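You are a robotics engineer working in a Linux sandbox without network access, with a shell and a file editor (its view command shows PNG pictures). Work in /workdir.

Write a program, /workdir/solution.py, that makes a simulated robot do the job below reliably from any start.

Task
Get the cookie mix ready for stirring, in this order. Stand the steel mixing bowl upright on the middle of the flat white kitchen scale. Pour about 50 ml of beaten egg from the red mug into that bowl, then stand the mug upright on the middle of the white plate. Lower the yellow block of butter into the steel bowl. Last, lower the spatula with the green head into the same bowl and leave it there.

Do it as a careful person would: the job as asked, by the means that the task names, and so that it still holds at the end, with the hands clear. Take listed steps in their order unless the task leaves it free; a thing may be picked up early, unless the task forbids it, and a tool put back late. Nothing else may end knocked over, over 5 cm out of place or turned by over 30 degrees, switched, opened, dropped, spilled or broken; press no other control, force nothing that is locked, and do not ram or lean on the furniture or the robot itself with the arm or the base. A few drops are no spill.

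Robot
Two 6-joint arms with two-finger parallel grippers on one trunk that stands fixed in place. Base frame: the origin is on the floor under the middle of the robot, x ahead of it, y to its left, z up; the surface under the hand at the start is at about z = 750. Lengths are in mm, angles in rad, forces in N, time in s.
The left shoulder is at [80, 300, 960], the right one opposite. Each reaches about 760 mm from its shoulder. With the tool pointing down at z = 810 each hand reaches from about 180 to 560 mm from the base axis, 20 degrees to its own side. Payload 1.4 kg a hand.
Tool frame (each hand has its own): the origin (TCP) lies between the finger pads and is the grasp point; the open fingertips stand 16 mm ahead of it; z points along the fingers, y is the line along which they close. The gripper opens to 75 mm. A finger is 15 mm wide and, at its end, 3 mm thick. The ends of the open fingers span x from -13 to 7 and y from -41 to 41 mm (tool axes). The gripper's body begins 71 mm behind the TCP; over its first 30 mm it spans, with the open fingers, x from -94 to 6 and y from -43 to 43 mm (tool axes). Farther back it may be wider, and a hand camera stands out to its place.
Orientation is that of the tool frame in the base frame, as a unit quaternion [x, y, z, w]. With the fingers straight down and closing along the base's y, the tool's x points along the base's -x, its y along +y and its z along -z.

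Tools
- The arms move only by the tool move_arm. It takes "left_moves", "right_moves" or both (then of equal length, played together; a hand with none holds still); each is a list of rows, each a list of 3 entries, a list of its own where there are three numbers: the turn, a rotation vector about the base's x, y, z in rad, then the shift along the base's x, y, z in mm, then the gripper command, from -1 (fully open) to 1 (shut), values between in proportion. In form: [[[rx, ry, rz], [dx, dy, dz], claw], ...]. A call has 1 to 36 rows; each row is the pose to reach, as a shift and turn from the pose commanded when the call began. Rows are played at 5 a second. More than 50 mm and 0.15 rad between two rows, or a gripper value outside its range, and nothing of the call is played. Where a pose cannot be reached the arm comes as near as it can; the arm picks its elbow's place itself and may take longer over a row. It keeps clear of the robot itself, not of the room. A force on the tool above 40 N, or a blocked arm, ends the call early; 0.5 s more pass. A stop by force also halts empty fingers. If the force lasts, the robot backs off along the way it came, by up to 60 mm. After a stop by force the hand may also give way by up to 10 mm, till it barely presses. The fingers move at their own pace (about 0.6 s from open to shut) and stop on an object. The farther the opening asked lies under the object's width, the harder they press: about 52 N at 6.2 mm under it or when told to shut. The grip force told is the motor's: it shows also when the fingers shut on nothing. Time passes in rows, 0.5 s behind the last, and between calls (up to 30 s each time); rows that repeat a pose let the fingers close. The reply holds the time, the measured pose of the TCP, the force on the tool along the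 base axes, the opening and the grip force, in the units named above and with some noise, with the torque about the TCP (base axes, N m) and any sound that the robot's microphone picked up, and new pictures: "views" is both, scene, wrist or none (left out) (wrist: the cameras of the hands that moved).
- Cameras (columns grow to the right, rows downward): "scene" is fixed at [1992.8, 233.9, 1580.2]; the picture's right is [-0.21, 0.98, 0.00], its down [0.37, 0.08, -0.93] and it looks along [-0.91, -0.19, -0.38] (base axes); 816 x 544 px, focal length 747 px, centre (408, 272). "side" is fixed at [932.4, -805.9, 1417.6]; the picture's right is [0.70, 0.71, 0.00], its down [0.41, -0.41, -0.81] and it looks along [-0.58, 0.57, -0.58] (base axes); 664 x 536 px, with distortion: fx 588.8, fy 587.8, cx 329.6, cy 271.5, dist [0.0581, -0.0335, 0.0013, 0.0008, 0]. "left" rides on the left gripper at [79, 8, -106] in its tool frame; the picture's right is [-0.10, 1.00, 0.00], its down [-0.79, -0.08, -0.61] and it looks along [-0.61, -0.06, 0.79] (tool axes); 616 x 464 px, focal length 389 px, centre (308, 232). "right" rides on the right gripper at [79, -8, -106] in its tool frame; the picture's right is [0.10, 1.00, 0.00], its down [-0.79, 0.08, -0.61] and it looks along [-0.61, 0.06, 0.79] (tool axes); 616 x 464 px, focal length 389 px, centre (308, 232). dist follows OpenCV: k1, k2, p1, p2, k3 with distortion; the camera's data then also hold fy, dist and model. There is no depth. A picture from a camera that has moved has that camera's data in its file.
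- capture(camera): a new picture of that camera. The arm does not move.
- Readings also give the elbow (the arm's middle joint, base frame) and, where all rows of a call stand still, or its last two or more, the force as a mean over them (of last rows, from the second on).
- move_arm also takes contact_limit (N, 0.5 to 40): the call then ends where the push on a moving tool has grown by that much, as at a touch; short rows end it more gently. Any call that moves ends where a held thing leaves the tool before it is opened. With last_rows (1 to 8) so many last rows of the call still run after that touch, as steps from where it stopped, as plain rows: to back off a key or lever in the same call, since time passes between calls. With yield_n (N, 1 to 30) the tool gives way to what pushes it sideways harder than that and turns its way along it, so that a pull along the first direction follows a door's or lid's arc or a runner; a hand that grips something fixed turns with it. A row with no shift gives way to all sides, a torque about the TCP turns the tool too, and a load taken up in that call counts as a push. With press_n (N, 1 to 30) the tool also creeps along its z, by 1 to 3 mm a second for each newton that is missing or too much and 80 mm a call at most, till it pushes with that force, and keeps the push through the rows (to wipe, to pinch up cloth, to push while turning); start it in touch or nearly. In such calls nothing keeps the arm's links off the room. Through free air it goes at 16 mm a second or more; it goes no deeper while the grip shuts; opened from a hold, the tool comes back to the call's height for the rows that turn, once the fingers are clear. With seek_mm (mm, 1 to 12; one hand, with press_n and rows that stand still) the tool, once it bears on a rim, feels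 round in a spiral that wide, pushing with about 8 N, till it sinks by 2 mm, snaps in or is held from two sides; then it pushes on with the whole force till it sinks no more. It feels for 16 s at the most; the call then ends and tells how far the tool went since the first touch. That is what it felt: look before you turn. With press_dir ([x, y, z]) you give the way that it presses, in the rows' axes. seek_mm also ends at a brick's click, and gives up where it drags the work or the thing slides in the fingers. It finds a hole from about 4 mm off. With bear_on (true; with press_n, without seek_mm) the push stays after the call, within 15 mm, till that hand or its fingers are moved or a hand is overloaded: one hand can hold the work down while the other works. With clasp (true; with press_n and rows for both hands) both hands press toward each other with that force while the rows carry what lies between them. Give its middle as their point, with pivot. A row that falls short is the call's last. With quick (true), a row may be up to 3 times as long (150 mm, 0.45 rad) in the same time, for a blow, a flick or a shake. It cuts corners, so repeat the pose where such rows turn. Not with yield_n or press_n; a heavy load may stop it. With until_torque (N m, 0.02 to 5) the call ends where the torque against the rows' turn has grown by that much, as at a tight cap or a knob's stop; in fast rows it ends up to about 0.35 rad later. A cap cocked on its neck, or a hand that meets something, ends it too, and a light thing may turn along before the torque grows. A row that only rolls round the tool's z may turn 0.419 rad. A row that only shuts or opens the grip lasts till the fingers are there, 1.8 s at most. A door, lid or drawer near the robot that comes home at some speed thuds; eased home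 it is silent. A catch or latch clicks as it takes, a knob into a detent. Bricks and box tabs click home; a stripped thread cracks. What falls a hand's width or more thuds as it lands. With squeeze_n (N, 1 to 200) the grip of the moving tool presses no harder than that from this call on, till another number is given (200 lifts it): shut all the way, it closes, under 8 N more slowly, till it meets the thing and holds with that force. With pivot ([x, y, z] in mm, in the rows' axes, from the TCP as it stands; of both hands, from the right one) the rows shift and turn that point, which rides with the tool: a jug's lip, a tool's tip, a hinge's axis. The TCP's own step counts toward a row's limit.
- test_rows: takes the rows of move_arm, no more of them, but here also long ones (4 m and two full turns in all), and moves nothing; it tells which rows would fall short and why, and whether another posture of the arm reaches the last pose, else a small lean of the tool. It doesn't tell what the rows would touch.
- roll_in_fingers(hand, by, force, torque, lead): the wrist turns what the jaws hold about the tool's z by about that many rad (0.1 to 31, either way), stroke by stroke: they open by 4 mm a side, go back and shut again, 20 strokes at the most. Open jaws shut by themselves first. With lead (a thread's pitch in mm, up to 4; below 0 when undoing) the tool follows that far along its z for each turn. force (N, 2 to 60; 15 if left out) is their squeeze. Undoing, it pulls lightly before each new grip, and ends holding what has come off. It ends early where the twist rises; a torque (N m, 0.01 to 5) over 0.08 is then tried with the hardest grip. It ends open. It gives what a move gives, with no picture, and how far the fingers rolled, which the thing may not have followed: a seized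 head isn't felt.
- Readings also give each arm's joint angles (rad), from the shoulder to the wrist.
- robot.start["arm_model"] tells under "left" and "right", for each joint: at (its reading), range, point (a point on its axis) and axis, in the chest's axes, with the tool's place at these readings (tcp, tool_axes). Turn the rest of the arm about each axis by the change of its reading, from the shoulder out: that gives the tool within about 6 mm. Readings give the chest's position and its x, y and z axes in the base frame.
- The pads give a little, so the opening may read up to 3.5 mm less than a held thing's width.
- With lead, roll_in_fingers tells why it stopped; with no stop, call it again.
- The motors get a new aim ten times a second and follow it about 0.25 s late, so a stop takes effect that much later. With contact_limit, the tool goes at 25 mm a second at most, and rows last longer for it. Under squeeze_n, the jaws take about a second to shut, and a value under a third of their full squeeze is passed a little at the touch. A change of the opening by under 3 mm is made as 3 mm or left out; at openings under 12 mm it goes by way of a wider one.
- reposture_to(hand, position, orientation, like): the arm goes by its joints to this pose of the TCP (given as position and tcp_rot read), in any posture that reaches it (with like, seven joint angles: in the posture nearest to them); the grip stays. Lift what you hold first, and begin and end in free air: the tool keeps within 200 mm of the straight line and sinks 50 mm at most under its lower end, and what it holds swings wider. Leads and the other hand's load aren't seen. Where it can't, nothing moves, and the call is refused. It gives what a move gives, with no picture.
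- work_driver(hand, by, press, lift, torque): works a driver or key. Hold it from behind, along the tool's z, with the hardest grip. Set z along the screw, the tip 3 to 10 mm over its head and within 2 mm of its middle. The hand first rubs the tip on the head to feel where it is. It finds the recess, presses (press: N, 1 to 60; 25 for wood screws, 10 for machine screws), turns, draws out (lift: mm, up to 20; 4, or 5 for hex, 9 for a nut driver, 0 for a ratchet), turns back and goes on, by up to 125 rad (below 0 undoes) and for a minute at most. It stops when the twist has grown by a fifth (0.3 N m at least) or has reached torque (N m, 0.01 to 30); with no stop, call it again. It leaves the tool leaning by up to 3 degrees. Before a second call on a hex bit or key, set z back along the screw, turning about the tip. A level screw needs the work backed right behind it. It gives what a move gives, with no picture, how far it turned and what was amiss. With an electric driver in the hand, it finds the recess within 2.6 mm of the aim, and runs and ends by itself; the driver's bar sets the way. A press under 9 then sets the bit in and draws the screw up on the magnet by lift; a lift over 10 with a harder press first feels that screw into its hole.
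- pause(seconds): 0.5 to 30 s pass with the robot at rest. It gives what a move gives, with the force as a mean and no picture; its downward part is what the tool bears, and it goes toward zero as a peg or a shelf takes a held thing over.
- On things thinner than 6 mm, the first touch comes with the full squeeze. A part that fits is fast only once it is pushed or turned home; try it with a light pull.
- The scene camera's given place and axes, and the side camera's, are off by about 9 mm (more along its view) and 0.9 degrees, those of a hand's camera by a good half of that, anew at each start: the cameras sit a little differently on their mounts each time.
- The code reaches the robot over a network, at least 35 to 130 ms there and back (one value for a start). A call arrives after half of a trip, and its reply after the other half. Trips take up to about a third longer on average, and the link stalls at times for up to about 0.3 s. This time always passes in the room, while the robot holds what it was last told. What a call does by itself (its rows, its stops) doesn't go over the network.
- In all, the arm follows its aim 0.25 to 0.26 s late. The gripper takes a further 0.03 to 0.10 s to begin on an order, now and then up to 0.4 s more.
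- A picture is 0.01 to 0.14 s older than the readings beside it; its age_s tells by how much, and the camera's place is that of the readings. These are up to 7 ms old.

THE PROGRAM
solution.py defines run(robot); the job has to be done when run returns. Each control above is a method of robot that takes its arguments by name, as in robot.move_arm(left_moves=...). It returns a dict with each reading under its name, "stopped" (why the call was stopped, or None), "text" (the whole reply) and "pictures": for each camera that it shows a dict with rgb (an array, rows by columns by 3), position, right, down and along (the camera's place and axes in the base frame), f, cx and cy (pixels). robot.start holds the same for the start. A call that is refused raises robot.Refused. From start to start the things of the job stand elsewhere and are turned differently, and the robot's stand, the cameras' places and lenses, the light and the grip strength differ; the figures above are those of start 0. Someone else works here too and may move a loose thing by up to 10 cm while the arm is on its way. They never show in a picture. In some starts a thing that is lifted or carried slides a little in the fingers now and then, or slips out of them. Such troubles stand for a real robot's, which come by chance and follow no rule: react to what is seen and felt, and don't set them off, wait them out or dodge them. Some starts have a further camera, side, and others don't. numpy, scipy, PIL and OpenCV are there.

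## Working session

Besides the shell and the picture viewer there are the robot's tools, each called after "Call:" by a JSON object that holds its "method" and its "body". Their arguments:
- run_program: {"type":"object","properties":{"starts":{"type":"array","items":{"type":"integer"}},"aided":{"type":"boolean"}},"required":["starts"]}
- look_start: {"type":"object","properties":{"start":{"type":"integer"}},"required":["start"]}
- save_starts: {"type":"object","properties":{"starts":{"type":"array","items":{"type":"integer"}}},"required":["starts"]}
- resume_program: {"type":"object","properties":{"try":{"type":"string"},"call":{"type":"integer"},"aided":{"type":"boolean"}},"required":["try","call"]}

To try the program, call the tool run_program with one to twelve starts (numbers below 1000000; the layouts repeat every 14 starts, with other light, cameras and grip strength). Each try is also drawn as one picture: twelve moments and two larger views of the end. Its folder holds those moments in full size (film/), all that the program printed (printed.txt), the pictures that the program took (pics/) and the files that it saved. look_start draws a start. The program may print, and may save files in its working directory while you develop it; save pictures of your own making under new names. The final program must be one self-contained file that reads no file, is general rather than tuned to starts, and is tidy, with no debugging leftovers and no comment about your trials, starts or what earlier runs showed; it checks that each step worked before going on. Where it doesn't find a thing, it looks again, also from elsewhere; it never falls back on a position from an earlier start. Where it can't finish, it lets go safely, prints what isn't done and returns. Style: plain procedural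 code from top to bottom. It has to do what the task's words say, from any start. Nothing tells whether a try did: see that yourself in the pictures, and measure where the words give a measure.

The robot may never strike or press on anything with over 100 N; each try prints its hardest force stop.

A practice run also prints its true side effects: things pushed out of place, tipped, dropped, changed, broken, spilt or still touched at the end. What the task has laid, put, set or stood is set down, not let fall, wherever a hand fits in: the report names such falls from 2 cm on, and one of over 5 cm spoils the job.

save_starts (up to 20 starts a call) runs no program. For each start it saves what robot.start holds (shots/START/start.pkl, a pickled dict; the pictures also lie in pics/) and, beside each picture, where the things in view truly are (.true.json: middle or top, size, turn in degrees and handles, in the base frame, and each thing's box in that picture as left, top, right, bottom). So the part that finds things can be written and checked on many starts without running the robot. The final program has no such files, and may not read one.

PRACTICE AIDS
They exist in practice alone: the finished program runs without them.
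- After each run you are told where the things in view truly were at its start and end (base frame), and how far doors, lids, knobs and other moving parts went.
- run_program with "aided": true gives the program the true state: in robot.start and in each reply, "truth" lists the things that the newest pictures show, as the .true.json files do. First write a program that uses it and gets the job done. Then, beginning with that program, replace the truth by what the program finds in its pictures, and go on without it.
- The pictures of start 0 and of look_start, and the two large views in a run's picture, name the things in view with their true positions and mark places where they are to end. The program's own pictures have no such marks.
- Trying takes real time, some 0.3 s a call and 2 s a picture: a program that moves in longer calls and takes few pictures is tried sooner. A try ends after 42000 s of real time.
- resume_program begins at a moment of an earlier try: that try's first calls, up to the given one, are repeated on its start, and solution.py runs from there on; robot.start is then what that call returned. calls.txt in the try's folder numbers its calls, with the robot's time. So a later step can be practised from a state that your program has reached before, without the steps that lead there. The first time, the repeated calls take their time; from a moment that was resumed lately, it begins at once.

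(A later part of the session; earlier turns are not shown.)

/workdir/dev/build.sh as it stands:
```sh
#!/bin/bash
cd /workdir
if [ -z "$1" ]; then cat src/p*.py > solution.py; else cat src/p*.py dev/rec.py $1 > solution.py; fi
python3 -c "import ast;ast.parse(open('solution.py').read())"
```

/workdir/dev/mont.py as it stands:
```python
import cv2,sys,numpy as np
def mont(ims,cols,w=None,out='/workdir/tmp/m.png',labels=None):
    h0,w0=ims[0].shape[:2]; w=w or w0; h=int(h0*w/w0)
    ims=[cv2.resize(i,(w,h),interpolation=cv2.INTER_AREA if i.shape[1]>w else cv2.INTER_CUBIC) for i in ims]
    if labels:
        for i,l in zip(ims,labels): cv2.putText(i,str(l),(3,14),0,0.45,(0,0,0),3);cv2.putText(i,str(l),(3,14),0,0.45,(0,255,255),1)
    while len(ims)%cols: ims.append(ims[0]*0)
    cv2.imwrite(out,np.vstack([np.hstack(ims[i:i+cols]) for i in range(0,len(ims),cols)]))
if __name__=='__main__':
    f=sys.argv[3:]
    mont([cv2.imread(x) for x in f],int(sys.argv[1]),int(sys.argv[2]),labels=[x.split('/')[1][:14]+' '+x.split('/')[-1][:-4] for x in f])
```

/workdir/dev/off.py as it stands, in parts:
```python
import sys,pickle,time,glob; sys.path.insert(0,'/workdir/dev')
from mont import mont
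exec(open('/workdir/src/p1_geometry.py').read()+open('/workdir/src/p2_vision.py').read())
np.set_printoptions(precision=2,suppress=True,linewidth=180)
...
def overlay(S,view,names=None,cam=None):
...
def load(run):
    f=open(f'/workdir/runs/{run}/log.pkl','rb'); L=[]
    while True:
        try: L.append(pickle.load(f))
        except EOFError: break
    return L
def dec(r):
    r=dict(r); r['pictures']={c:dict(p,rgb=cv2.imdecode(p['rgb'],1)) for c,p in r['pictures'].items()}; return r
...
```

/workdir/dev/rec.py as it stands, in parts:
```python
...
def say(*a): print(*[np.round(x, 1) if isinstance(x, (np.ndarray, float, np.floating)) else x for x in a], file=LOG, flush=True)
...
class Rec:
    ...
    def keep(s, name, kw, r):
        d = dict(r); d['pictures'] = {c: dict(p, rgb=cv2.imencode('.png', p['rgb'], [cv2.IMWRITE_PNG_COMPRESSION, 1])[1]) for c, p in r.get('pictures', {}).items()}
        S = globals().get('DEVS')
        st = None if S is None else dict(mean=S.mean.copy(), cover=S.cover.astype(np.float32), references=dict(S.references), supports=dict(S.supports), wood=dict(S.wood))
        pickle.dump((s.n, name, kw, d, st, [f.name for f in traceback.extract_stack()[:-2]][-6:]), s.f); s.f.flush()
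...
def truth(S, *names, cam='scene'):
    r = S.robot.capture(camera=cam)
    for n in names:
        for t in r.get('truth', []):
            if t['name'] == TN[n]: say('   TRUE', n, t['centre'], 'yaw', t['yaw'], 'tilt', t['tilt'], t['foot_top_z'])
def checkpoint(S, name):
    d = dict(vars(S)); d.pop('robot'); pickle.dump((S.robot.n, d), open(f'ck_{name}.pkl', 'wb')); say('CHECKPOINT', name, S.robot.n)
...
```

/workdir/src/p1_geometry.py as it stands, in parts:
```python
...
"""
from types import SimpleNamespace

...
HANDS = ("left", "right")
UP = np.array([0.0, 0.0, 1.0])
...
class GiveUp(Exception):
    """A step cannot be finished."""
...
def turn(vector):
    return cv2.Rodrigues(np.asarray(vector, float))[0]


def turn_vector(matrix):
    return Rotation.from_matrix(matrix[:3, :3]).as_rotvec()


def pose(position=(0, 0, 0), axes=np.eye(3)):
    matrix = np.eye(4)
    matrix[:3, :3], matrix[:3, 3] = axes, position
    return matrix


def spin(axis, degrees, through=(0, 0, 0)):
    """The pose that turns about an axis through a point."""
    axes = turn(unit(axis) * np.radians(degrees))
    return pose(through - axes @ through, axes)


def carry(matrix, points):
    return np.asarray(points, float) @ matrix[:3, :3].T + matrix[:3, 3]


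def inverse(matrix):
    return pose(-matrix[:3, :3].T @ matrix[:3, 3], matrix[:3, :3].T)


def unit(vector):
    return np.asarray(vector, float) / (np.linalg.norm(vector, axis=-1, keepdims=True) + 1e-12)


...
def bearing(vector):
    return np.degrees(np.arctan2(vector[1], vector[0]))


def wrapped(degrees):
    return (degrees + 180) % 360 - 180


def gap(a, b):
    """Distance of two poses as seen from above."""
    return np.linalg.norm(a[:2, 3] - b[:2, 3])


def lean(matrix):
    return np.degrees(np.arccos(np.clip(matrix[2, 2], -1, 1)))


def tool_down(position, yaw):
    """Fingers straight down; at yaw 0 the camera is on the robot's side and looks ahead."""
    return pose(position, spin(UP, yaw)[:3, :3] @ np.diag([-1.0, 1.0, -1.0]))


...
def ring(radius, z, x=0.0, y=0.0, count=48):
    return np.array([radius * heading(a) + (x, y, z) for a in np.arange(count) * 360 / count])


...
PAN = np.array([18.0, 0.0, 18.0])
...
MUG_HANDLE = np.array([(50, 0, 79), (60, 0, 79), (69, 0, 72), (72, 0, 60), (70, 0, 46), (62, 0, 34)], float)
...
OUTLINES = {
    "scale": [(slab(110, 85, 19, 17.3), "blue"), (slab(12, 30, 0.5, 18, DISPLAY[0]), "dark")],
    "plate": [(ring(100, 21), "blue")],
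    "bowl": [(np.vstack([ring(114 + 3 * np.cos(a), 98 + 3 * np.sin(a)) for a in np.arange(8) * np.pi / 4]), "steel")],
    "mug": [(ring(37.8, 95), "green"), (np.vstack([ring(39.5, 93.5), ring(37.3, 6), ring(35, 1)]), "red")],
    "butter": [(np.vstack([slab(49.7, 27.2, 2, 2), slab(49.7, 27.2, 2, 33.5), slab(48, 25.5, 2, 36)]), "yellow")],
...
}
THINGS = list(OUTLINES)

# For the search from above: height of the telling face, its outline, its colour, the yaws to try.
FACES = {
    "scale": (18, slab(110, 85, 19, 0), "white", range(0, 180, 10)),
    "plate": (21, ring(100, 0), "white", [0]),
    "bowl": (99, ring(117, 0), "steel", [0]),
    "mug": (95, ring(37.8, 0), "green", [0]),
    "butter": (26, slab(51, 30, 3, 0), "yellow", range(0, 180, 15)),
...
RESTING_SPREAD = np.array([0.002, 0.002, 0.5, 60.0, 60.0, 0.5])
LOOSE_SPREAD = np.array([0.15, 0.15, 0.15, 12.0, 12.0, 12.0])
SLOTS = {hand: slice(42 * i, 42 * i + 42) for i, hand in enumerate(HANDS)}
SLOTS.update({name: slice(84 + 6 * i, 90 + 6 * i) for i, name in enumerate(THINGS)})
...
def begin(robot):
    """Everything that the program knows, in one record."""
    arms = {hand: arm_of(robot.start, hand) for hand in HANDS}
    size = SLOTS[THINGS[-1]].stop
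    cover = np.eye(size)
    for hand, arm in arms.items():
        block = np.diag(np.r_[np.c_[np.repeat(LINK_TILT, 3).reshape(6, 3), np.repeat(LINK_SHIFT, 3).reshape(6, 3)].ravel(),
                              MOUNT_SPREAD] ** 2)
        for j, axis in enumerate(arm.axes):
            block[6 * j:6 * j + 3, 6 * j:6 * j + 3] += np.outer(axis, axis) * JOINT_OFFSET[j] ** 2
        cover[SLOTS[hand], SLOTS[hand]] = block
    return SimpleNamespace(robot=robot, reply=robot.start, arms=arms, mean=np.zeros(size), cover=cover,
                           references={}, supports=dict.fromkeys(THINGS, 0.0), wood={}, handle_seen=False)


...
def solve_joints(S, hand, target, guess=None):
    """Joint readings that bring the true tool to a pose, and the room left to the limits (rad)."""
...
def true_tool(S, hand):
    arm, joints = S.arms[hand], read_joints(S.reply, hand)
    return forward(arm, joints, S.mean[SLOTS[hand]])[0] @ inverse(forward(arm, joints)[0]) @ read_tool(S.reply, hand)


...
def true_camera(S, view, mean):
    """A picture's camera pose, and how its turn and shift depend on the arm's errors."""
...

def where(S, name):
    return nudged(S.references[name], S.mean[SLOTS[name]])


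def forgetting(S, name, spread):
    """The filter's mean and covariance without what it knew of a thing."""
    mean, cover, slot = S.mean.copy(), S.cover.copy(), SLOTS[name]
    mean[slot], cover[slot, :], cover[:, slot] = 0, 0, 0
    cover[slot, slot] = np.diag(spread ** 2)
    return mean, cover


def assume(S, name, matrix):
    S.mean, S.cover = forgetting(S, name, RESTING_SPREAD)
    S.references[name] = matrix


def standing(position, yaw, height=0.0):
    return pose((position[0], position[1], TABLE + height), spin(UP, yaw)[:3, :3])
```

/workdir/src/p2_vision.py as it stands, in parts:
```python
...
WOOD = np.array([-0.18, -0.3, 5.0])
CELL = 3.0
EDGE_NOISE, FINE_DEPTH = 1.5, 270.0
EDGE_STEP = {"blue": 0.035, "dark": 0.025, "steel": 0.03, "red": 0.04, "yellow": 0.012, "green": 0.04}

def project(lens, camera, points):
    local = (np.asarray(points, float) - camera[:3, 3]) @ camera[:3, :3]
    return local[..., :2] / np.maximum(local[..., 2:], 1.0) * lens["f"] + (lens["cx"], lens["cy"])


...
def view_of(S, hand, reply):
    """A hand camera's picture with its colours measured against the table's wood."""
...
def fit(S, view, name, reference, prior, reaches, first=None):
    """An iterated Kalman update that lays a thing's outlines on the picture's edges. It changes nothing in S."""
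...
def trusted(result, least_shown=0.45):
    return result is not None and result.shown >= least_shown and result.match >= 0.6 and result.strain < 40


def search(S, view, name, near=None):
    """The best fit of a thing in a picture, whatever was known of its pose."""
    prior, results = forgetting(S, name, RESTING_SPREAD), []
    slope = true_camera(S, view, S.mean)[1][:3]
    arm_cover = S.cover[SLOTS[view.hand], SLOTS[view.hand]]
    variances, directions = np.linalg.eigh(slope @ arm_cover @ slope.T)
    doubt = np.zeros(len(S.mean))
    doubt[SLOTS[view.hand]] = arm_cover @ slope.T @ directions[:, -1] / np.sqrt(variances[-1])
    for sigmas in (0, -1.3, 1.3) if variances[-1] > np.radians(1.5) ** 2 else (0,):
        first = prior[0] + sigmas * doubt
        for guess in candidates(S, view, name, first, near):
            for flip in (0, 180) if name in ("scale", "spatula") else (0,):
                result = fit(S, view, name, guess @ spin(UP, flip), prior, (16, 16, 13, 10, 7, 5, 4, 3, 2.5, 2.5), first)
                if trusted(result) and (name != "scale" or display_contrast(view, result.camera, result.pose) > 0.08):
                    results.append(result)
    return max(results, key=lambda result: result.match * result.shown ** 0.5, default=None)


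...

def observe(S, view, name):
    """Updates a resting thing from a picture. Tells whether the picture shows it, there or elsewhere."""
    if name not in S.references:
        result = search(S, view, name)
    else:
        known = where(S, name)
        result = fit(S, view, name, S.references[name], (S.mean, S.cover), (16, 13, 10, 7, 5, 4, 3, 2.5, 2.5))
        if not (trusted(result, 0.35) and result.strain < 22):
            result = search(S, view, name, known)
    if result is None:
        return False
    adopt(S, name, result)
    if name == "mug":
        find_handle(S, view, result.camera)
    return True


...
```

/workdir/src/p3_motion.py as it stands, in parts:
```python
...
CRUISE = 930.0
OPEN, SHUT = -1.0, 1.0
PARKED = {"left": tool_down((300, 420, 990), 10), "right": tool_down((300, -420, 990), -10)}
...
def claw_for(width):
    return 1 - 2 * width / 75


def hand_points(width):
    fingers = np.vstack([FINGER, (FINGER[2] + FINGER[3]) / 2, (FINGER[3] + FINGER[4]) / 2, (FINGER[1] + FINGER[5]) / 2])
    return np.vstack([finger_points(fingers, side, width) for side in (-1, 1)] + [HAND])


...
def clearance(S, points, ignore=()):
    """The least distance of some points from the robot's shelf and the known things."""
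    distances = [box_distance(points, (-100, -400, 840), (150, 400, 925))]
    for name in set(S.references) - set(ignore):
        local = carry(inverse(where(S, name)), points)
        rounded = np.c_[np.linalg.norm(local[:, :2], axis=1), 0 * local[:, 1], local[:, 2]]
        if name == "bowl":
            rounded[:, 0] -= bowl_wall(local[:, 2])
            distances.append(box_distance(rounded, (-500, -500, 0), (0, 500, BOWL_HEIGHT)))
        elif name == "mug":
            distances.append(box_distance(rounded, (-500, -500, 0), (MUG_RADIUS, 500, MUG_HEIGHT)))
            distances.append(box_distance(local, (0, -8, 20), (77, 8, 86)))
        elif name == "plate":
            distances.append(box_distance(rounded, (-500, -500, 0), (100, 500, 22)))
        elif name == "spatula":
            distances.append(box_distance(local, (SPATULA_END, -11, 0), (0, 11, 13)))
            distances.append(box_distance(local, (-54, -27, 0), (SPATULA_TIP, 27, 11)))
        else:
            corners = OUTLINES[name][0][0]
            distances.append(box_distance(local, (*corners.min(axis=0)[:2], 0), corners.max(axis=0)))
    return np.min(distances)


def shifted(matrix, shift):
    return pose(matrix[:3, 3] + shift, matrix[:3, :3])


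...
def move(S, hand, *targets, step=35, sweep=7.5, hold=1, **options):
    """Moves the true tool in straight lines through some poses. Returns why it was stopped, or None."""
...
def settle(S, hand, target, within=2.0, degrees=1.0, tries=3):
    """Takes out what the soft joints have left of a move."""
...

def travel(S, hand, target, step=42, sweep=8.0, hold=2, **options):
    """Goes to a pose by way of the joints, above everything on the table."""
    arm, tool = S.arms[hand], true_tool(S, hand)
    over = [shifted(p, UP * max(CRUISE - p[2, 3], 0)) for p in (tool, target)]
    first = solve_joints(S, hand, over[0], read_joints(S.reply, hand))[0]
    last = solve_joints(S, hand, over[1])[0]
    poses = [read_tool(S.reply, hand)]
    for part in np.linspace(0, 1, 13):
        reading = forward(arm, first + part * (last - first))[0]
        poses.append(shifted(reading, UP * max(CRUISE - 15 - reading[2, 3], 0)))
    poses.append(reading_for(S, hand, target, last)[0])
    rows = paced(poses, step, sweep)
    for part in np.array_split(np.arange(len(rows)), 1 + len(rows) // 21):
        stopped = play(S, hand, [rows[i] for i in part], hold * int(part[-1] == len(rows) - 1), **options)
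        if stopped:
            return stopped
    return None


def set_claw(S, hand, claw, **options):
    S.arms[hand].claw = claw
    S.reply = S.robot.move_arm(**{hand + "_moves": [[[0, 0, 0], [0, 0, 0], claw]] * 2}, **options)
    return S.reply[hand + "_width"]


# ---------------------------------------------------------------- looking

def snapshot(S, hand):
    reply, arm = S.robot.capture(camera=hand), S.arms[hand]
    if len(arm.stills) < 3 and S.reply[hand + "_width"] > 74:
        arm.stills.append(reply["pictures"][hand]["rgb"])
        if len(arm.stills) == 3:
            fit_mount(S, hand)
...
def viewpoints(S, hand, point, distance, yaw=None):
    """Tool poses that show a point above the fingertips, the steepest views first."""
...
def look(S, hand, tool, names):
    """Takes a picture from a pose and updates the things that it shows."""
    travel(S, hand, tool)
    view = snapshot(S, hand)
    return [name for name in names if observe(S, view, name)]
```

View /workdir/tmp/m.png

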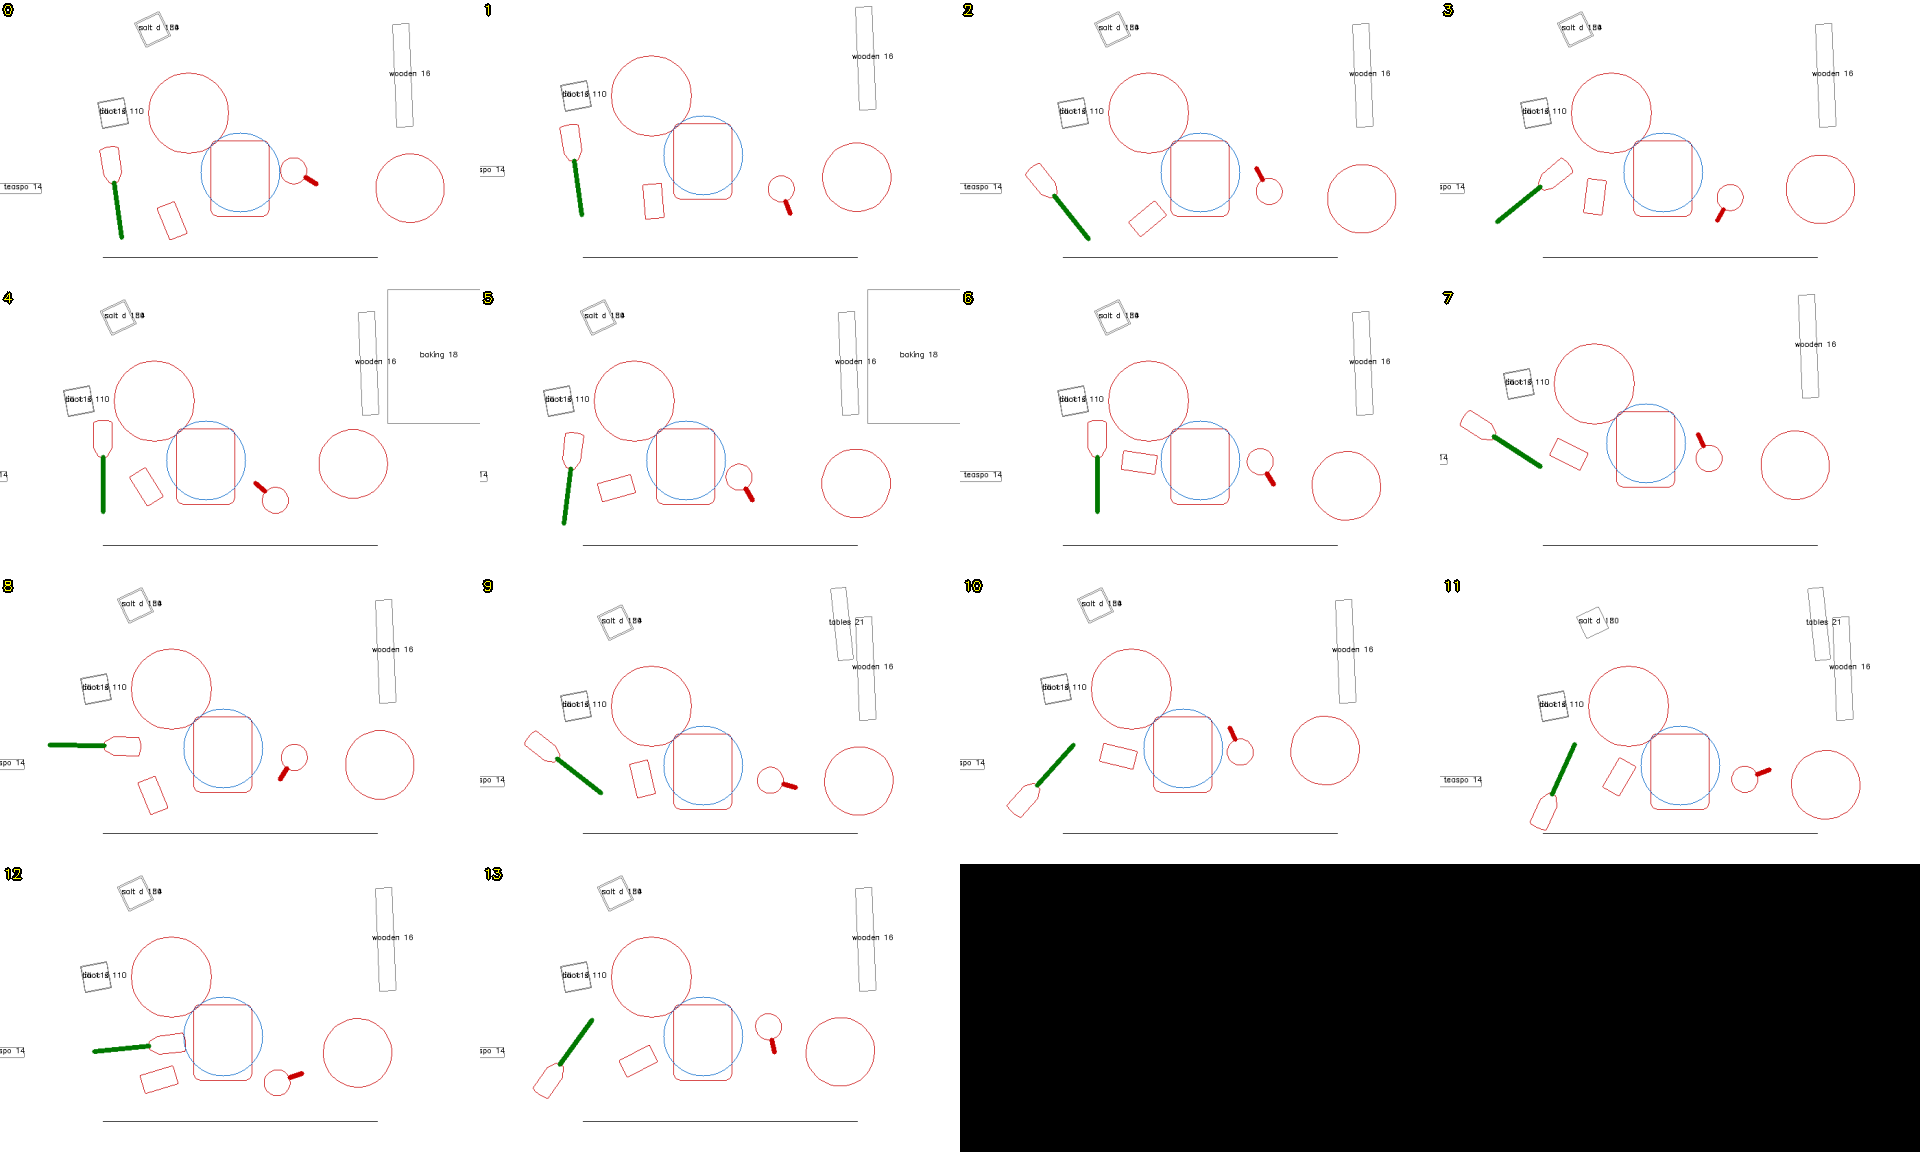

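```bash
cd /workdir; python3 - <<'E'
s=open('src/p1_geometry.py').read()
s=s.replace('''def where(S, name):
    return''','''def where(S, name):
    if name in S.held:
        hand, grip = S.held[name]
        return true_tool(S, hand) @ grip
    return''')
s=s.replace("references={}, supports","references={}, held={}, supports")
s=s.replace("        cover[SLOTS[hand], SLOTS[hand]] = block\n","        cover[SLOTS[hand], SLOTS[hand]], arm.drift = block, 0.002 * block\n")
s=s.replace("LOOSE_SPREAD = np.array([0.15, 0.15, 0.15, 12.0, 12.0, 12.0])\n","")
s=s.replace('''THINGS = list(OUTLINES)
''','''THINGS = list(OUTLINES)

# The tall things, which hide others.
BODIES = {
    "bowl": np.vstack([ring(r, z, count=24) for r, z in ((58, 0), (76, 10), (91, 25), (103, 50), (117, 95), (117, 101))]),
    "mug": np.vstack([ring(40, 0, count=24), ring(40, 95, count=24), MUG_HANDLE + (5, 0, 0)]),
}
''')
open('src/p1_geometry.py','w').write(s)
s=open('src/p2_vision.py').read()
s=s.replace('''def observe(S, view, name):
    """Updates a resting thing from a picture. Tells whether the picture shows it, there or elsewhere."""
    if name not in S.references:
        result = search(S, view, name)
    else:
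        known = where(S, name)
        result = fit(S, view, name, S.references[name], (S.mean, S.cover), (16, 13, 10, 7, 5, 4, 3, 2.5, 2.5))
        if not (trusted(result, 0.35) and result.strain < 22):
            result = search(S, view, name, known)
''','''def unblocked(S, view, name):
    """The view without the parts where tall things stand before a thing."""
    camera, free = true_camera(S, view, S.mean)[0], view.free.copy()
    far = np.linalg.norm(where(S, name)[:3, 3] - camera[:3, 3]) if name in S.references else 0
    for other in set(BODIES) & set(S.references) - {name}:
        points = carry(where(S, other), BODIES[other])
        ahead = points[(points - camera[:3, 3]) @ camera[:3, 2] > 10]
        if len(ahead) > 2 and (other in S.held or np.linalg.norm(points.mean(axis=0) - camera[:3, 3]) < far + 30):
            hull = cv2.convexHull(np.clip(project(view.lens, camera, ahead), -9000, 9000).astype(np.int32))
            cv2.fillConvexPoly(free, hull, 0)
            cv2.polylines(free, [hull], True, 0, 8)
    return SimpleNamespace(**dict(vars(view), free=free))


def observe(S, view, name, least_shown=0.35):
    """Updates a resting thing from a picture. Tells whether the picture shows it, there or elsewhere."""
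    view = unblocked(S, view, name)
    if name not in S.references:
        result = search(S, view, name)
    else:
        result = fit(S, view, name, S.references[name], (S.mean, S.cover), REACHES[1:])
        if not (trusted(result, least_shown) and result.strain < 22):
            result = search(S, view, name, where(S, name))
''')
s=s.replace("(16, 16, 13, 10, 7, 5, 4, 3, 2.5, 2.5), first","REACHES, first").replace("CELL = 3.0\n","CELL = 3.0\nREACHES = (16, 16, 13, 10, 7, 5, 4, 3, 2.5, 2.5)\n")
s+='''

def observe_held(S, view, name):
    """Measures how a held thing sits in the fingers. Tells whether the picture shows it."""
    (hand, _), slot = S.held[name], SLOTS[name]
    reference, tool = where(S, name), true_tool(S, hand)
    mean, cover = forgetting(S, name, np.array([0.12, 0.12, 0.12, 3.0, 3.0, 3.0]))
    swing = np.eye(6)
    swing[3:, :3] = np.cross(np.eye(3), reference[:3, 3] - tool[:3, 3]).T
    cover[slot, slot] = swing @ cover[slot, slot] @ swing.T
    cover[SLOTS[hand], :], cover[:, SLOTS[hand]] = 0, 0
    result = fit(S, view, name, reference, (mean, cover), (24, 24, 20) + REACHES)
    if not trusted(result, 0.2):
        return False
    S.held[name] = (hand, inverse(tool) @ result.pose)
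    return True
'''
open('src/p2_vision.py','w').write(s)
s=open('src/p3_motion.py').read()
s=s.replace('''def travel(S, hand, target, step=42, sweep=8.0, hold=2, **options):
    """Goes to a pose by way of the joints, above everything on the table."""
    arm, tool = S.arms[hand], true_tool(S, hand)
    over = [shifted(p, UP * max(CRUISE - p[2, 3], 0)) for p in (tool, target)]
''','''def travel(S, hand, target, cruise=CRUISE, step=42, sweep=8.0, hold=2, **options):
    """Goes to a pose by way of the joints, above everything on the table."""
    arm, tool = S.arms[hand], true_tool(S, hand)
    S.cover[SLOTS[hand], SLOTS[hand]] += arm.drift
    over = [shifted(p, UP * max(cruise - p[2, 3], 0)) for p in (tool, target)]
''').replace("max(CRUISE - 15 - reading[2, 3], 0)","max(cruise - 15 - reading[2, 3], 0)")
s=s.replace("for name in set(S.references) - set(ignore):","for name in set(S.references) - set(S.held) - set(ignore):")
s=s.replace("return [name for name in names if observe(S, view, name)]","return [name for name in names if name not in S.held and observe(S, view, name)]")
s+='''

def sight(S, name):
    """The point of a thing that a camera is aimed at."""
    return where(S, name)[:3, 3] + UP * FACES[name][0]


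def survey(S, hand, wanted=None):
    """Sweeps a hand's half of the table, till the wanted thing is seen if there is one."""
    side = 1 if hand == "left" else -1
    for x, y, z in SWEEP[:None if wanted else 4]:
        for tool in islice(viewpoints(S, hand, np.array([x, side * y, z]), 340), 1):
            if wanted in look(S, hand, tool, THINGS):
                return True
    return False


def look_closely(S, hand, name):
    """Looks at a thing where it was last seen, from several sides if need be."""
    for farther, skip in ((0, 0), (60, 0), (30, 1), (30, 2)):
        for tool in islice(viewpoints(S, hand, sight(S, name), VIEW_DISTANCE[name] + farther), skip, skip + 1):
            if name in look(S, hand, tool, [name]) and (name != "mug" or S.handle_seen):
                return True
    return False


def locate(S, hand, name):
    """Makes sure where a thing is, searching the table for it if it has gone."""
    if name in S.references and look_closely(S, hand, name):
        return
    for searcher in sorted(HANDS, key=lambda other: other != hand):
        if searcher not in [holder for holder, _ in S.held.values()]:
            S.references.pop(name, None)
            if searcher != hand:
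                travel(S, hand, PARKED[hand])
            found = survey(S, searcher, name)
            if searcher != hand:
                travel(S, searcher, PARKED[searcher])
            if found and look_closely(S, hand, name):
                return
    raise GiveUp(f"the {name} was not found")
'''
s=s.replace('''# ---------------------------------------------------------------- looking
''','''# ---------------------------------------------------------------- looking

SWEEP = [(380, 450, 760), (350, 270, 760), (380, 90, 760), (540, 200, 800),
         (260, 150, 760), (260, 400, 760), (500, 400, 780), (380, 600, 760), (520, 20, 800)]
VIEW_DISTANCE = {"scale": 330, "plate": 330, "bowl": 320, "mug": 230, "butter": 280, "spatula": 280}

''')
open('src/p3_motion.py','w').write(s)
s=open('src/p1_geometry.py').read()
s=s.replace("from types import","from itertools import islice, product\nfrom types import")
open('src/p1_geometry.py','w').write(s)
E
cat > src/p4_handling.py <<'E'
# ---------------------------------------------------------------- taking and setting down

def rim_pinch(azimuth, side, radius, height, inward=0.0, along=0.0):
    """A grip across a round wall, in the thing's frame; side tells which finger is outside."""
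    tool = spin((0, 1, 0), inward) @ tool_down((0, 0, 0), -90 * side)
    return spin(UP, azimuth) @ pose((radius, 0, height)) @ tool @ pose((along, 0, 0))


def backed(tool, distance):
    return tool @ pose((0, 0, -distance))


def reachable(S, hand, *tools):
    joints = None
    for tool in tools:
        joints, room = solve_joints(S, hand, tool, joints)
        if room < 0.09:
            return False
    return True


def best_grip(S, hand, name, grips):
    """Of some grips with their costs, the cheapest that the arm reaches, counting nearness to other things."""
    thing, points, rated = where(S, name), hand_points(TAKING[name].opening), []
    for cost, grip in grips:
        room = min(clearance(S, carry(backed(thing @ grip, back), points), [name]) for back in (0, 25, 50, 80))
        if room > 2:
            rated.append((cost + 3 * max(22 - room, 0), grip))
    for _, grip in sorted(rated, key=lambda entry: entry[0]):
        if reachable(S, hand, thing @ grip, backed(thing @ grip, TAKING[name].approach)):
            return grip
    raise GiveUp(f"the hand does not get at the {name}")


def withdraw(S, hand, distance):
    """Draws the open fingers back along themselves."""
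    move(S, hand, backed(true_tool(S, hand), distance), step=20)


def take(S, hand, name, grips):
    """Looks at a thing, closes in on it and grips it. Tells whether it is in the fingers."""
    way = TAKING[name]
    locate(S, hand, name)
    for attempt in range(3):
        seen, grip = where(S, name), best_grip(S, hand, name, grips(S))
        S.arms[hand].claw = OPEN
        travel(S, hand, backed(seen @ grip, way.approach), squeeze_n=200)
        if not observe(S, snapshot(S, hand), name, 0.2):
            locate(S, hand, name)
            if attempt == 0 or gap(seen, where(S, name)) > 8:
                continue
            travel(S, hand, backed(where(S, name) @ grip, way.approach))
        if gap(seen, where(S, name)) < 15 and unit(seen[:3, 0]) @ where(S, name)[:3, 0] > 0.95:
            break
    else:
        return False
    tool = where(S, name) @ grip
    S.arms[hand].claw = claw_for(way.opening)
    stopped = move(S, hand, backed(tool, way.approach - 15), backed(tool, way.depth + 12), step=15)
    settle(S, hand, backed(tool, way.depth + 12))
    stopped = stopped or move(S, hand, tool, step=8, contact_limit=18)
    if not stopped:
        settle(S, hand, tool, within=2.5, degrees=2, tries=2)
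        tool = true_tool(S, hand)
        if way.widths[0] < set_claw(S, hand, SHUT, squeeze_n=way.squeeze) < way.widths[1]:
            S.held[name] = (hand, inverse(tool) @ where(S, name))
            return True
        set_claw(S, hand, claw_for(way.opening))
    withdraw(S, hand, way.approach)
    return False


def holding(S, name):
    hand, _ = S.held[name]
    low, high = TAKING[name].widths
    return low < S.reply[hand + "_width"] < high


def tool_for(S, name, target):
    """The tool's pose that puts a held thing at a pose."""
    return target @ inverse(S.held[name][1])


def levelled(matrix):
    """The pose stood upright by the least turn about its origin."""
    axis = np.cross(matrix[:3, 2], UP)
    return pose(matrix[:3, 3], turn(unit(axis) * np.radians(lean(matrix))) @ matrix[:3, :3])


def release(S, name, support):
    """Opens the fingers, draws them back and notes where the thing should now rest."""
    hand, thing = S.held[name][0], where(S, name)
    del S.held[name]
    S.supports[name] = support
    assume(S, name, standing(thing[:3, 3], bearing(thing[:3, 0]), support))
    set_claw(S, hand, claw_for(TAKING[name].opening), squeeze_n=200)
    withdraw(S, hand, TAKING[name].approach)
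    S.arms[hand].claw = OPEN


TAKING = {
    "bowl": SimpleNamespace(opening=42, approach=85, depth=32, squeeze=200, widths=(3, 22)),
    "mug": SimpleNamespace(opening=32, approach=85, depth=30, squeeze=200, widths=(1.5, 18)),
    "butter": SimpleNamespace(opening=75, approach=100, depth=30, squeeze=5, widths=(48, 60)),
    "spatula": SimpleNamespace(opening=45, approach=100, depth=14, squeeze=200, widths=(8, 24)),
}


E
cat > tmp/body.py <<'E'

def bowl_grips(S):
    bowl = where(S, "bowl")
    home = bearing(carry(inverse(bowl), S.arms["left"].points[0]))
    return [(abs(swing) / 3 + 5 * (side < 0), rim_pinch(home + swing, side, 109, 85, 19)) for swing in range(-60, 61, 15) for side in (1, -1)]

def rel(S, name):
    g = S.held[name][1]; say('   grip', name, g[:3, 3], np.degrees(turn_vector(g)), 'at', where(S, name)[:3, 3], 'lean', lean(where(S, name)))

def run(robot):
    S = begin(Rec(robot))
    for h in HANDS:
        move(S, h, shifted(true_tool(S, h), UP * 90))
    for h in HANDS[::-1]:
        survey(S, h)
        say(h, list(S.references))
        if h == 'right': travel(S, h, PARKED[h])
    checkpoint(S, 'survey')
    say(take(S, 'left', 'bowl', bowl_grips))
    checkpoint(S, 'bowl')
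    rel(S, 'bowl'); truth(S, 'bowl', 'scale', cam='left'); say(where(S, 'scale')[:3, 3])
    start = where(S, 'bowl')
    for lift in (15, 30, 35, 35):
        move(S, 'left', tool_for(S, 'bowl', shifted(start, UP * lift)), step=10, sweep=3)
        rel(S, 'bowl')
        say(observe_held(S, snapshot(S, 'left'), 'bowl')); rel(S, 'bowl'); truth(S, 'bowl', cam='left')
    checkpoint(S, 'lifted')
    pan = carry(where(S, 'scale'), PAN)
    tool = true_tool(S, 'left')
    swing = wrapped(bearing(S.arms['left'].points[0] - pan) - bearing(tool[:3, 3] - start[:3, 3]))
    goal = pose(pan, spin(UP, swing)[:3, :3] @ start[:3, :3])
    move(S, 'left', tool_for(S, 'bowl', shifted(goal, UP * 17)), step=15, sweep=3)
    say(observe_held(S, snapshot(S, 'left'), 'bowl')); rel(S, 'bowl'); truth(S, 'bowl', cam='left')
    settle(S, 'left', tool_for(S, 'bowl', shifted(goal, UP * 15)))
    say(observe_held(S, snapshot(S, 'left'), 'bowl')); rel(S, 'bowl'); truth(S, 'bowl', cam='left')
    checkpoint(S, 'hover')
    for k in range(5):
        move(S, 'left', tool_for(S, 'bowl', goal), step=6, sweep=2)
        rel(S, 'bowl'); truth(S, 'bowl', cam='left')
    release(S, 'bowl', 18)
    truth(S, 'bowl', 'scale', cam='left')
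    locate(S, 'left', 'bowl'); say(where(S, 'bowl')[:3, 3], pan)
    checkpoint(S, 'placed')
E
sed -i "s/references=dict(S.references),/references=dict(S.references), held=dict(S.held),/" dev/rec.py; dev/build.sh tmp/body.py
```

```text
(no output)
```

Call:
{"method": "run_program", "body": {"starts": [7,5], "aided": true}}

```text
start 7: the program ran to its end; ended at 74 s after 62 calls; force stops 0; side effects: none; picture: runs/007_start7/film.png
truly, at the start (base frame, mm): steel mixing bowl middle [620.0, 250.0, 801.0], turned -90.0 degrees; kitchen scale pan top [448.0, 100.0, 768.0], turned -90.0 degrees; mug middle [420.0, -77.0, 797.0], turned 25.0 degrees; side plate middle [383.0, -336.0, 761.0], turned 72.0 degrees; butter middle [415.0, 324.0, 768.0], turned 64.0 degrees; silicone spatula middle [451.0, 519.0, 756.0], turned 57.0 degrees; kitchen scale middle [430.0, 100.0, 759.0], turned -90.0 degrees; kitchen scale tare button middle [344.0, 45.0, 769.0], slid to -0.0 (shut 0.0, open 2.0); lid middle [620.0, 470.0, 853.0], turned -80.0 degrees; choc spread jar middle [620.0, 470.0, 805.0], turned -80.0 degrees; wooden spoon middle [730.0, -375.0, 758.0], turned 2.0 degrees; checked tea towel middle [729.0, -107.0, 752.0], its own corners [[670.0, -295.0, 751.0], [669.0, -294.0, 753.0], [924.0, -135.0, 753.0], [925.0, -136.0, 751.0]], 51% lying open
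truly, at the end (base frame, mm): steel mixing bowl middle [461.0, 92.0, 819.0], turned -114.0 degrees; kitchen scale pan top [447.0, 99.0, 768.0], turned -90.0 degrees; mug middle [420.0, -77.0, 797.0], turned 25.0 degrees; side plate middle [383.0, -336.0, 761.0], turned 72.0 degrees; butter middle [415.0, 324.0, 768.0], turned 64.0 degrees; silicone spatula middle [451.0, 519.0, 756.0], turned 57.0 degrees; kitchen scale middle [429.0, 100.0, 759.0], turned -90.0 degrees; kitchen scale tare button middle [343.0, 45.0, 769.0], slid to -0.0 (shut 0.0, open 2.0)
truly, parts that move: kitchen scale tare button slides from 0 (shut) to 2 (open) mm: -0 at the start, -0 to -0 on the way, -0 at the end

start 5: the program ran to its end; ended at 73 s after 63 calls; force stops 0; side effects: none; picture: runs/007_start5/film.png
truly, at the start (base frame, mm): steel mixing bowl middle [570.0, 250.0, 801.0], turned -90.0 degrees; kitchen scale pan top [398.0, 100.0, 768.0], turned -90.0 degrees; mug middle [332.0, -65.0, 797.0], turned -150.0 degrees; side plate middle [330.0, -397.0, 761.0], turned -142.0 degrees; butter middle [316.0, 302.0, 768.0], turned 106.0 degrees; silicone spatula middle [345.0, 439.0, 756.0], turned -7.0 degrees; kitchen scale middle [380.0, 100.0, 759.0], turned -90.0 degrees; lid middle [570.0, 470.0, 853.0], turned -80.0 degrees; choc spread jar middle [570.0, 470.0, 805.0], turned -80.0 degrees; kitchen scale tare button middle [294.0, 45.0, 769.0], slid to -0.0 (shut 0.0, open 2.0); wooden spoon middle [680.0, -375.0, 758.0], turned 2.0 degrees; checked tea towel middle [679.0, -107.0, 752.0], its own corners [[620.0, -295.0, 751.0], [619.0, -294.0, 753.0], [874.0, -135.0, 753.0], [875.0, -136.0, 751.0]], 51% lying open; salt drum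 lid middle [814.0, 355.0, 928.0], turned -65.0 degrees; salt drum middle [814.0, 355.0, 840.0], turned -65.0 degrees; baking tray middle [700.0, -565.0, 759.0], turned 0.0 degrees; teaspoon middle [350.0, 750.0, 757.0], turned -90.0 degrees
truly, at the end (base frame, mm): steel mixing bowl middle [407.0, 90.0, 819.0], turned -120.0 degrees; kitchen scale pan top [398.0, 100.0, 768.0], turned -90.0 degrees; mug middle [332.0, -65.0, 797.0], turned -150.0 degrees; side plate middle [330.0, -397.0, 761.0], turned -142.0 degrees; butter middle [316.0, 302.0, 768.0], turned 106.0 degrees; silicone spatula middle [345.0, 439.0, 756.0], turned -7.0 degrees; kitchen scale middle [380.0, 100.0, 759.0], turned -90.0 degrees; kitchen scale tare button middle [294.0, 45.0, 769.0], slid to -0.0 (shut 0.0, open 2.0); wooden spoon middle [680.0, -375.0, 758.0], turned 2.0 degrees; lid middle [570.0, 470.0, 853.0], turned -80.0 degrees
truly, parts that move: kitchen scale tare button slides from 0 (shut) to 2 (open) mm: -0 at the start, -0 to -0 on the way, -0 at the end
```

```bash
cd /workdir; cut -c1-170 runs/007_start7/out.txt | tail -n +9; cat > dev/ov.py <<'E'
# overlays of a run's hand pictures with the state logged just after each: ov.py run first last [cols width]
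exec(open('/workdir/dev/off.py').read())
run,a,b=sys.argv[1],int(sys.argv[2]),int(sys.argv[3]); cols,w=(int(sys.argv[4]),int(sys.argv[5])) if len(sys.argv)>4 else (4,440)
L=load(run); src=L if 'arm_model' in L[0][3] else load(os.environ['BASE'])
S=begin(SimpleNamespace(start=dec(src[0][3]))); ims=[]; lab=[]; S.reply=L[0][3]
for i,(n,name,kw,r,st,stack) in enumerate(L):
    if name!='capture':
        if 'left_width' in r: S.reply=r
        continue
    if not a<=n<=b or 'truth' in stack: continue
    r=dec(r); st=L[min(i+1,len(L)-1)][4]
    for k,v in st.items(): setattr(S,k,v)
    for h in r['pictures']:
        if h in HANDS:
            S.arms[h].stills=[0]*3; v=view_of(S,h,r); ims.append(overlay(S,v)); lab.append(f'{n} {h} '+'/'.join(stack[-4:-1]))
mont(ims,cols,w,labels=lab)
E
sed -i 's/^import sys,pickle,time,glob;/import sys,os,pickle,time,glob;/' dev/off.py; python3 dev/ov.py 007_start7 20 70
```

```text
  #12 survey/look/travel l 8 t 21.2 [342.1, 434.8, 973.3] F [3.3, 1.8, 0.9] w 74.9 0.0 
  #14 survey/look/travel l 9 t 24.9 [299.2, 281.9, 976.0] F [3.8, -0.4, 0.5] w 74.9 0.0 
  #16 survey/look/travel l 8 t 28.1 [297.4, 142.4, 960.5] F [-3.4, 2.1, -2.4] w 74.9 0.1 
  #18 survey/look/travel l 8 t 31.0 [419.5, 224.1, 980.5] F [-3.9, 0.3, -1.2] w 74.9 0.1 
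left ['plate', 'scale', 'mug', 'butter', 'spatula', 'bowl']
CHECKPOINT survey 19
  #20 look_closely/look/travel l 7 t 33.9 [496.8, 267.0, 989.5] F [-4.6, -0.1, -2.0] w 74.9 0.1 
  #22 _run_code/take/travel l 16 t 37.9 [492.2, 265.9, 911.9] F [0.3, -0.3, 1.9] w 74.9 0.1 
  #24 _run_code/take/move l 6 t 39.9 [501.8, 263.8, 869.9] F [-1.7, 0.6, 0.1] w 42.1 0.0 
  #25 _run_code/take/move l 9 t 42.6 [515.7, 261.1, 830.4] F [-0.1, 0.3, 2.6] w 42.1 0.0 
  #26 _run_code/take/set_claw l 2 t 44.2 [520.8, 255.2, 829.9] F [0.3, -1.8, 0.5] w 10.1 51.3 
True
CHECKPOINT bowl 26
   grip bowl [ -0.4 -72.9 118.3] [ 113.4 -120.7   20.9] at [640.8 245.9 752.3] lean 1.4
   TRUE bowl [624.0, 253.0, 801.0] yaw -84.0 tilt 0 [749.0, 853.0]
   TRUE scale [430.0, 100.0, 759.0] yaw -90.0 tilt 0 [750.0, 768.0]
[440.8 103.7 750.1]
  #28 _run_module_as_main/_run_code/move l 5 t 46.0 [518.5, 255.7, 830.9] F [0.8, -1.0, -4.8] w 10.4 50.9 
   grip bowl [ -0.4 -72.9 118.3] [ 113.4 -120.7   20.9] at [637.4 246.7 751.6] lean 0.8
True
   grip bowl [-13.4 -70.8 119. ] [ 105.9 -127.3   22.6] at [637.  259.8 750.3] lean 0.4
   TRUE bowl [622.0, 254.0, 801.0] yaw -84.0 tilt 1 [749.0, 853.0]
  #31 _run_module_as_main/_run_code/move l 6 t 48.0 [511.3, 262.9, 847.2] F [8.0, 0.1, -6.2] w 10.1 51.1 
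   grip bowl [-13.4 -70.8 119. ] [ 105.9 -127.3   22.6] at [626.3 260.6 761.5] lean 3.1
True
   grip bowl [-11.9 -64.8 121.7] [ 104.7 -125.2   24.6] at [621.2 260.1 757.1] lean 5.3
   TRUE bowl [610.0, 256.0, 806.0] yaw -88.0 tilt 6 [740.0, 872.0]
  #34 _run_module_as_main/_run_code/move l 6 t 50.1 [503.1, 259.9, 849.3] F [6.6, 1.0, -7.6] w 10.1 50.9 
   grip bowl [-11.9 -64.8 121.7] [ 104.7 -125.2   24.6] at [614.3 254.8 760.7] lean 4.4
True
   grip bowl [-15.9 -61.1 123.6] [ 101.3 -126.7   25.7] at [612.2 259.3 757.9] lean 5.5
   TRUE bowl [601.0, 255.0, 807.0] yaw -89.0 tilt 7 [739.0, 875.0]
  #37 _run_module_as_main/_run_code/move l 6 t 52.2 [501.6, 256.3, 848.1] F [1.9, 0.7, -8.7] w 10.1 50.8 
   grip bowl [-15.9 -61.1 123.6] [ 101.3 -126.7   25.7] at [612.1 249.8 758.4] lean 4.5
True
   grip bowl [ -8.6 -66.9 122.3] [ 103.3 -125.4   20.6] at [615.  241.4 761.4] lean 2.9
   TRUE bowl [598.0, 245.0, 806.0] yaw -92.0 tilt 6 [741.0, 872.0]
CHECKPOINT lifted 39
  #40 _run_module_as_main/_run_code/move l 16 t 56.3 [351.0, 163.6, 871.7] F [4.2, 0.7, -6.7] w 10.1 50.8 
True
   grip bowl [-15.4 -60.1 124.5] [ 101.8 -125.8   26.8] at [455.9 118.8 784.7] lean 3.4
   TRUE bowl [439.0, 115.0, 835.0] yaw -113.0 tilt 4 [772.0, 898.0]
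  #43 _run_code/settle/move l 2 t 57.6 [345.6, 160.0, 858.5] F [5.1, -0.6, -9.4] w 10.1 51.3 
  #44 _run_code/settle/move l 2 t 58.6 [349.8, 155.3, 860.1] F [1.6, 0.2, -9.3] w 10.1 51.1 
  #45 _run_code/settle/move l 2 t 59.5 [350.3, 153.0, 862.0] F [3.5, -1.8, -11.5] w 10.1 50.3 
True
   grip bowl [-13.2 -60.1 124.1] [ 102.7 -124.5   26.9] at [457.6 102.1 782.7] lean 1.0
   TRUE bowl [439.0, 102.0, 832.0] yaw -113.0 tilt 1 [779.0, 885.0]
CHECKPOINT hover 47
  #48 _run_module_as_main/_run_code/move l 6 t 61.6 [348.9, 153.0, 853.4] F [0.4, 0.6, -5.7] w 10.1 50.9 
   grip bowl [-13.2 -60.1 124.1] [ 102.7 -124.5   26.9] at [457.5 101.7 776. ] lean 1.8
   TRUE bowl [438.0, 102.0, 826.0] yaw -112.0 tilt 2 [771.0, 881.0]
  #50 _run_module_as_main/_run_code/move l 5 t 63.4 [349.7, 153.0, 848.4] F [-0.3, -0.8, -5.9] w 10.1 51.0 
   grip bowl [-13.2 -60.1 124.1] [ 102.7 -124.5   26.9] at [458.7 102.3 771.1] lean 1.9
   TRUE bowl [439.0, 103.0, 821.0] yaw -112.0 tilt 2 [766.0, 876.0]
  #52 _run_module_as_main/_run_code/move l 2 t 64.5 [349.5, 153.8, 847.6] F [-3.1, 0.2, -7.0] w 10.1 50.6 
   grip bowl [-13.2 -60.1 124.1] [ 102.7 -124.5   26.9] at [458.5 103.3 770.1] lean 1.8
   TRUE bowl [439.0, 103.0, 820.0] yaw -112.0 tilt 2 [765.0, 875.0]
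  #54 _run_module_as_main/_run_code/move l 2 t 65.6 [351.0, 152.9, 847.5] F [-5.0, 0.9, -6.7] w 10.1 50.6 
   grip bowl [-13.2 -60.1 124.1] [ 102.7 -124.5   26.9] at [460.  102.3 770.3] lean 1.9
   TRUE bowl [441.0, 102.0, 820.0] yaw -112.0 tilt 2 [765.0, 875.0]
  #56 _run_module_as_main/_run_code/move l 2 t 66.7 [351.4, 153.0, 847.6] F [-5.1, 1.1, -5.9] w 10.1 50.9 
   grip bowl [-13.2 -60.1 124.1] [ 102.7 -124.5   26.9] at [460.3 102.4 770.2] lean 1.8
   TRUE bowl [441.0, 102.0, 820.0] yaw -112.0 tilt 2 [765.0, 875.0]
  #58 _run_code/release/set_claw l 2 t 68.0 [379.5, 138.7, 869.4] F [-0.6, 1.1, -3.6] w 42.4 1.3 
  #59 release/withdraw/move l 8 t 70.2 [355.6, 154.6, 955.0] F [0.0, -1.4, -2.6] w 42.1 0.1 
   TRUE bowl [461.0, 92.0, 819.0] yaw -114.0 tilt 0 [768.0, 869.0]
   TRUE scale [429.0, 100.0, 759.0] yaw -90.0 tilt 0 [750.0, 768.0]
  #61 look_closely/look/travel l 15 t 74.1 [364.6, 153.6, 1038.3] F [-1.2, 1.7, -0.9] w 74.9 0.2 
[473.8  92.6 768. ] [458.8 103.9 768.1]
CHECKPOINT placed 62
```

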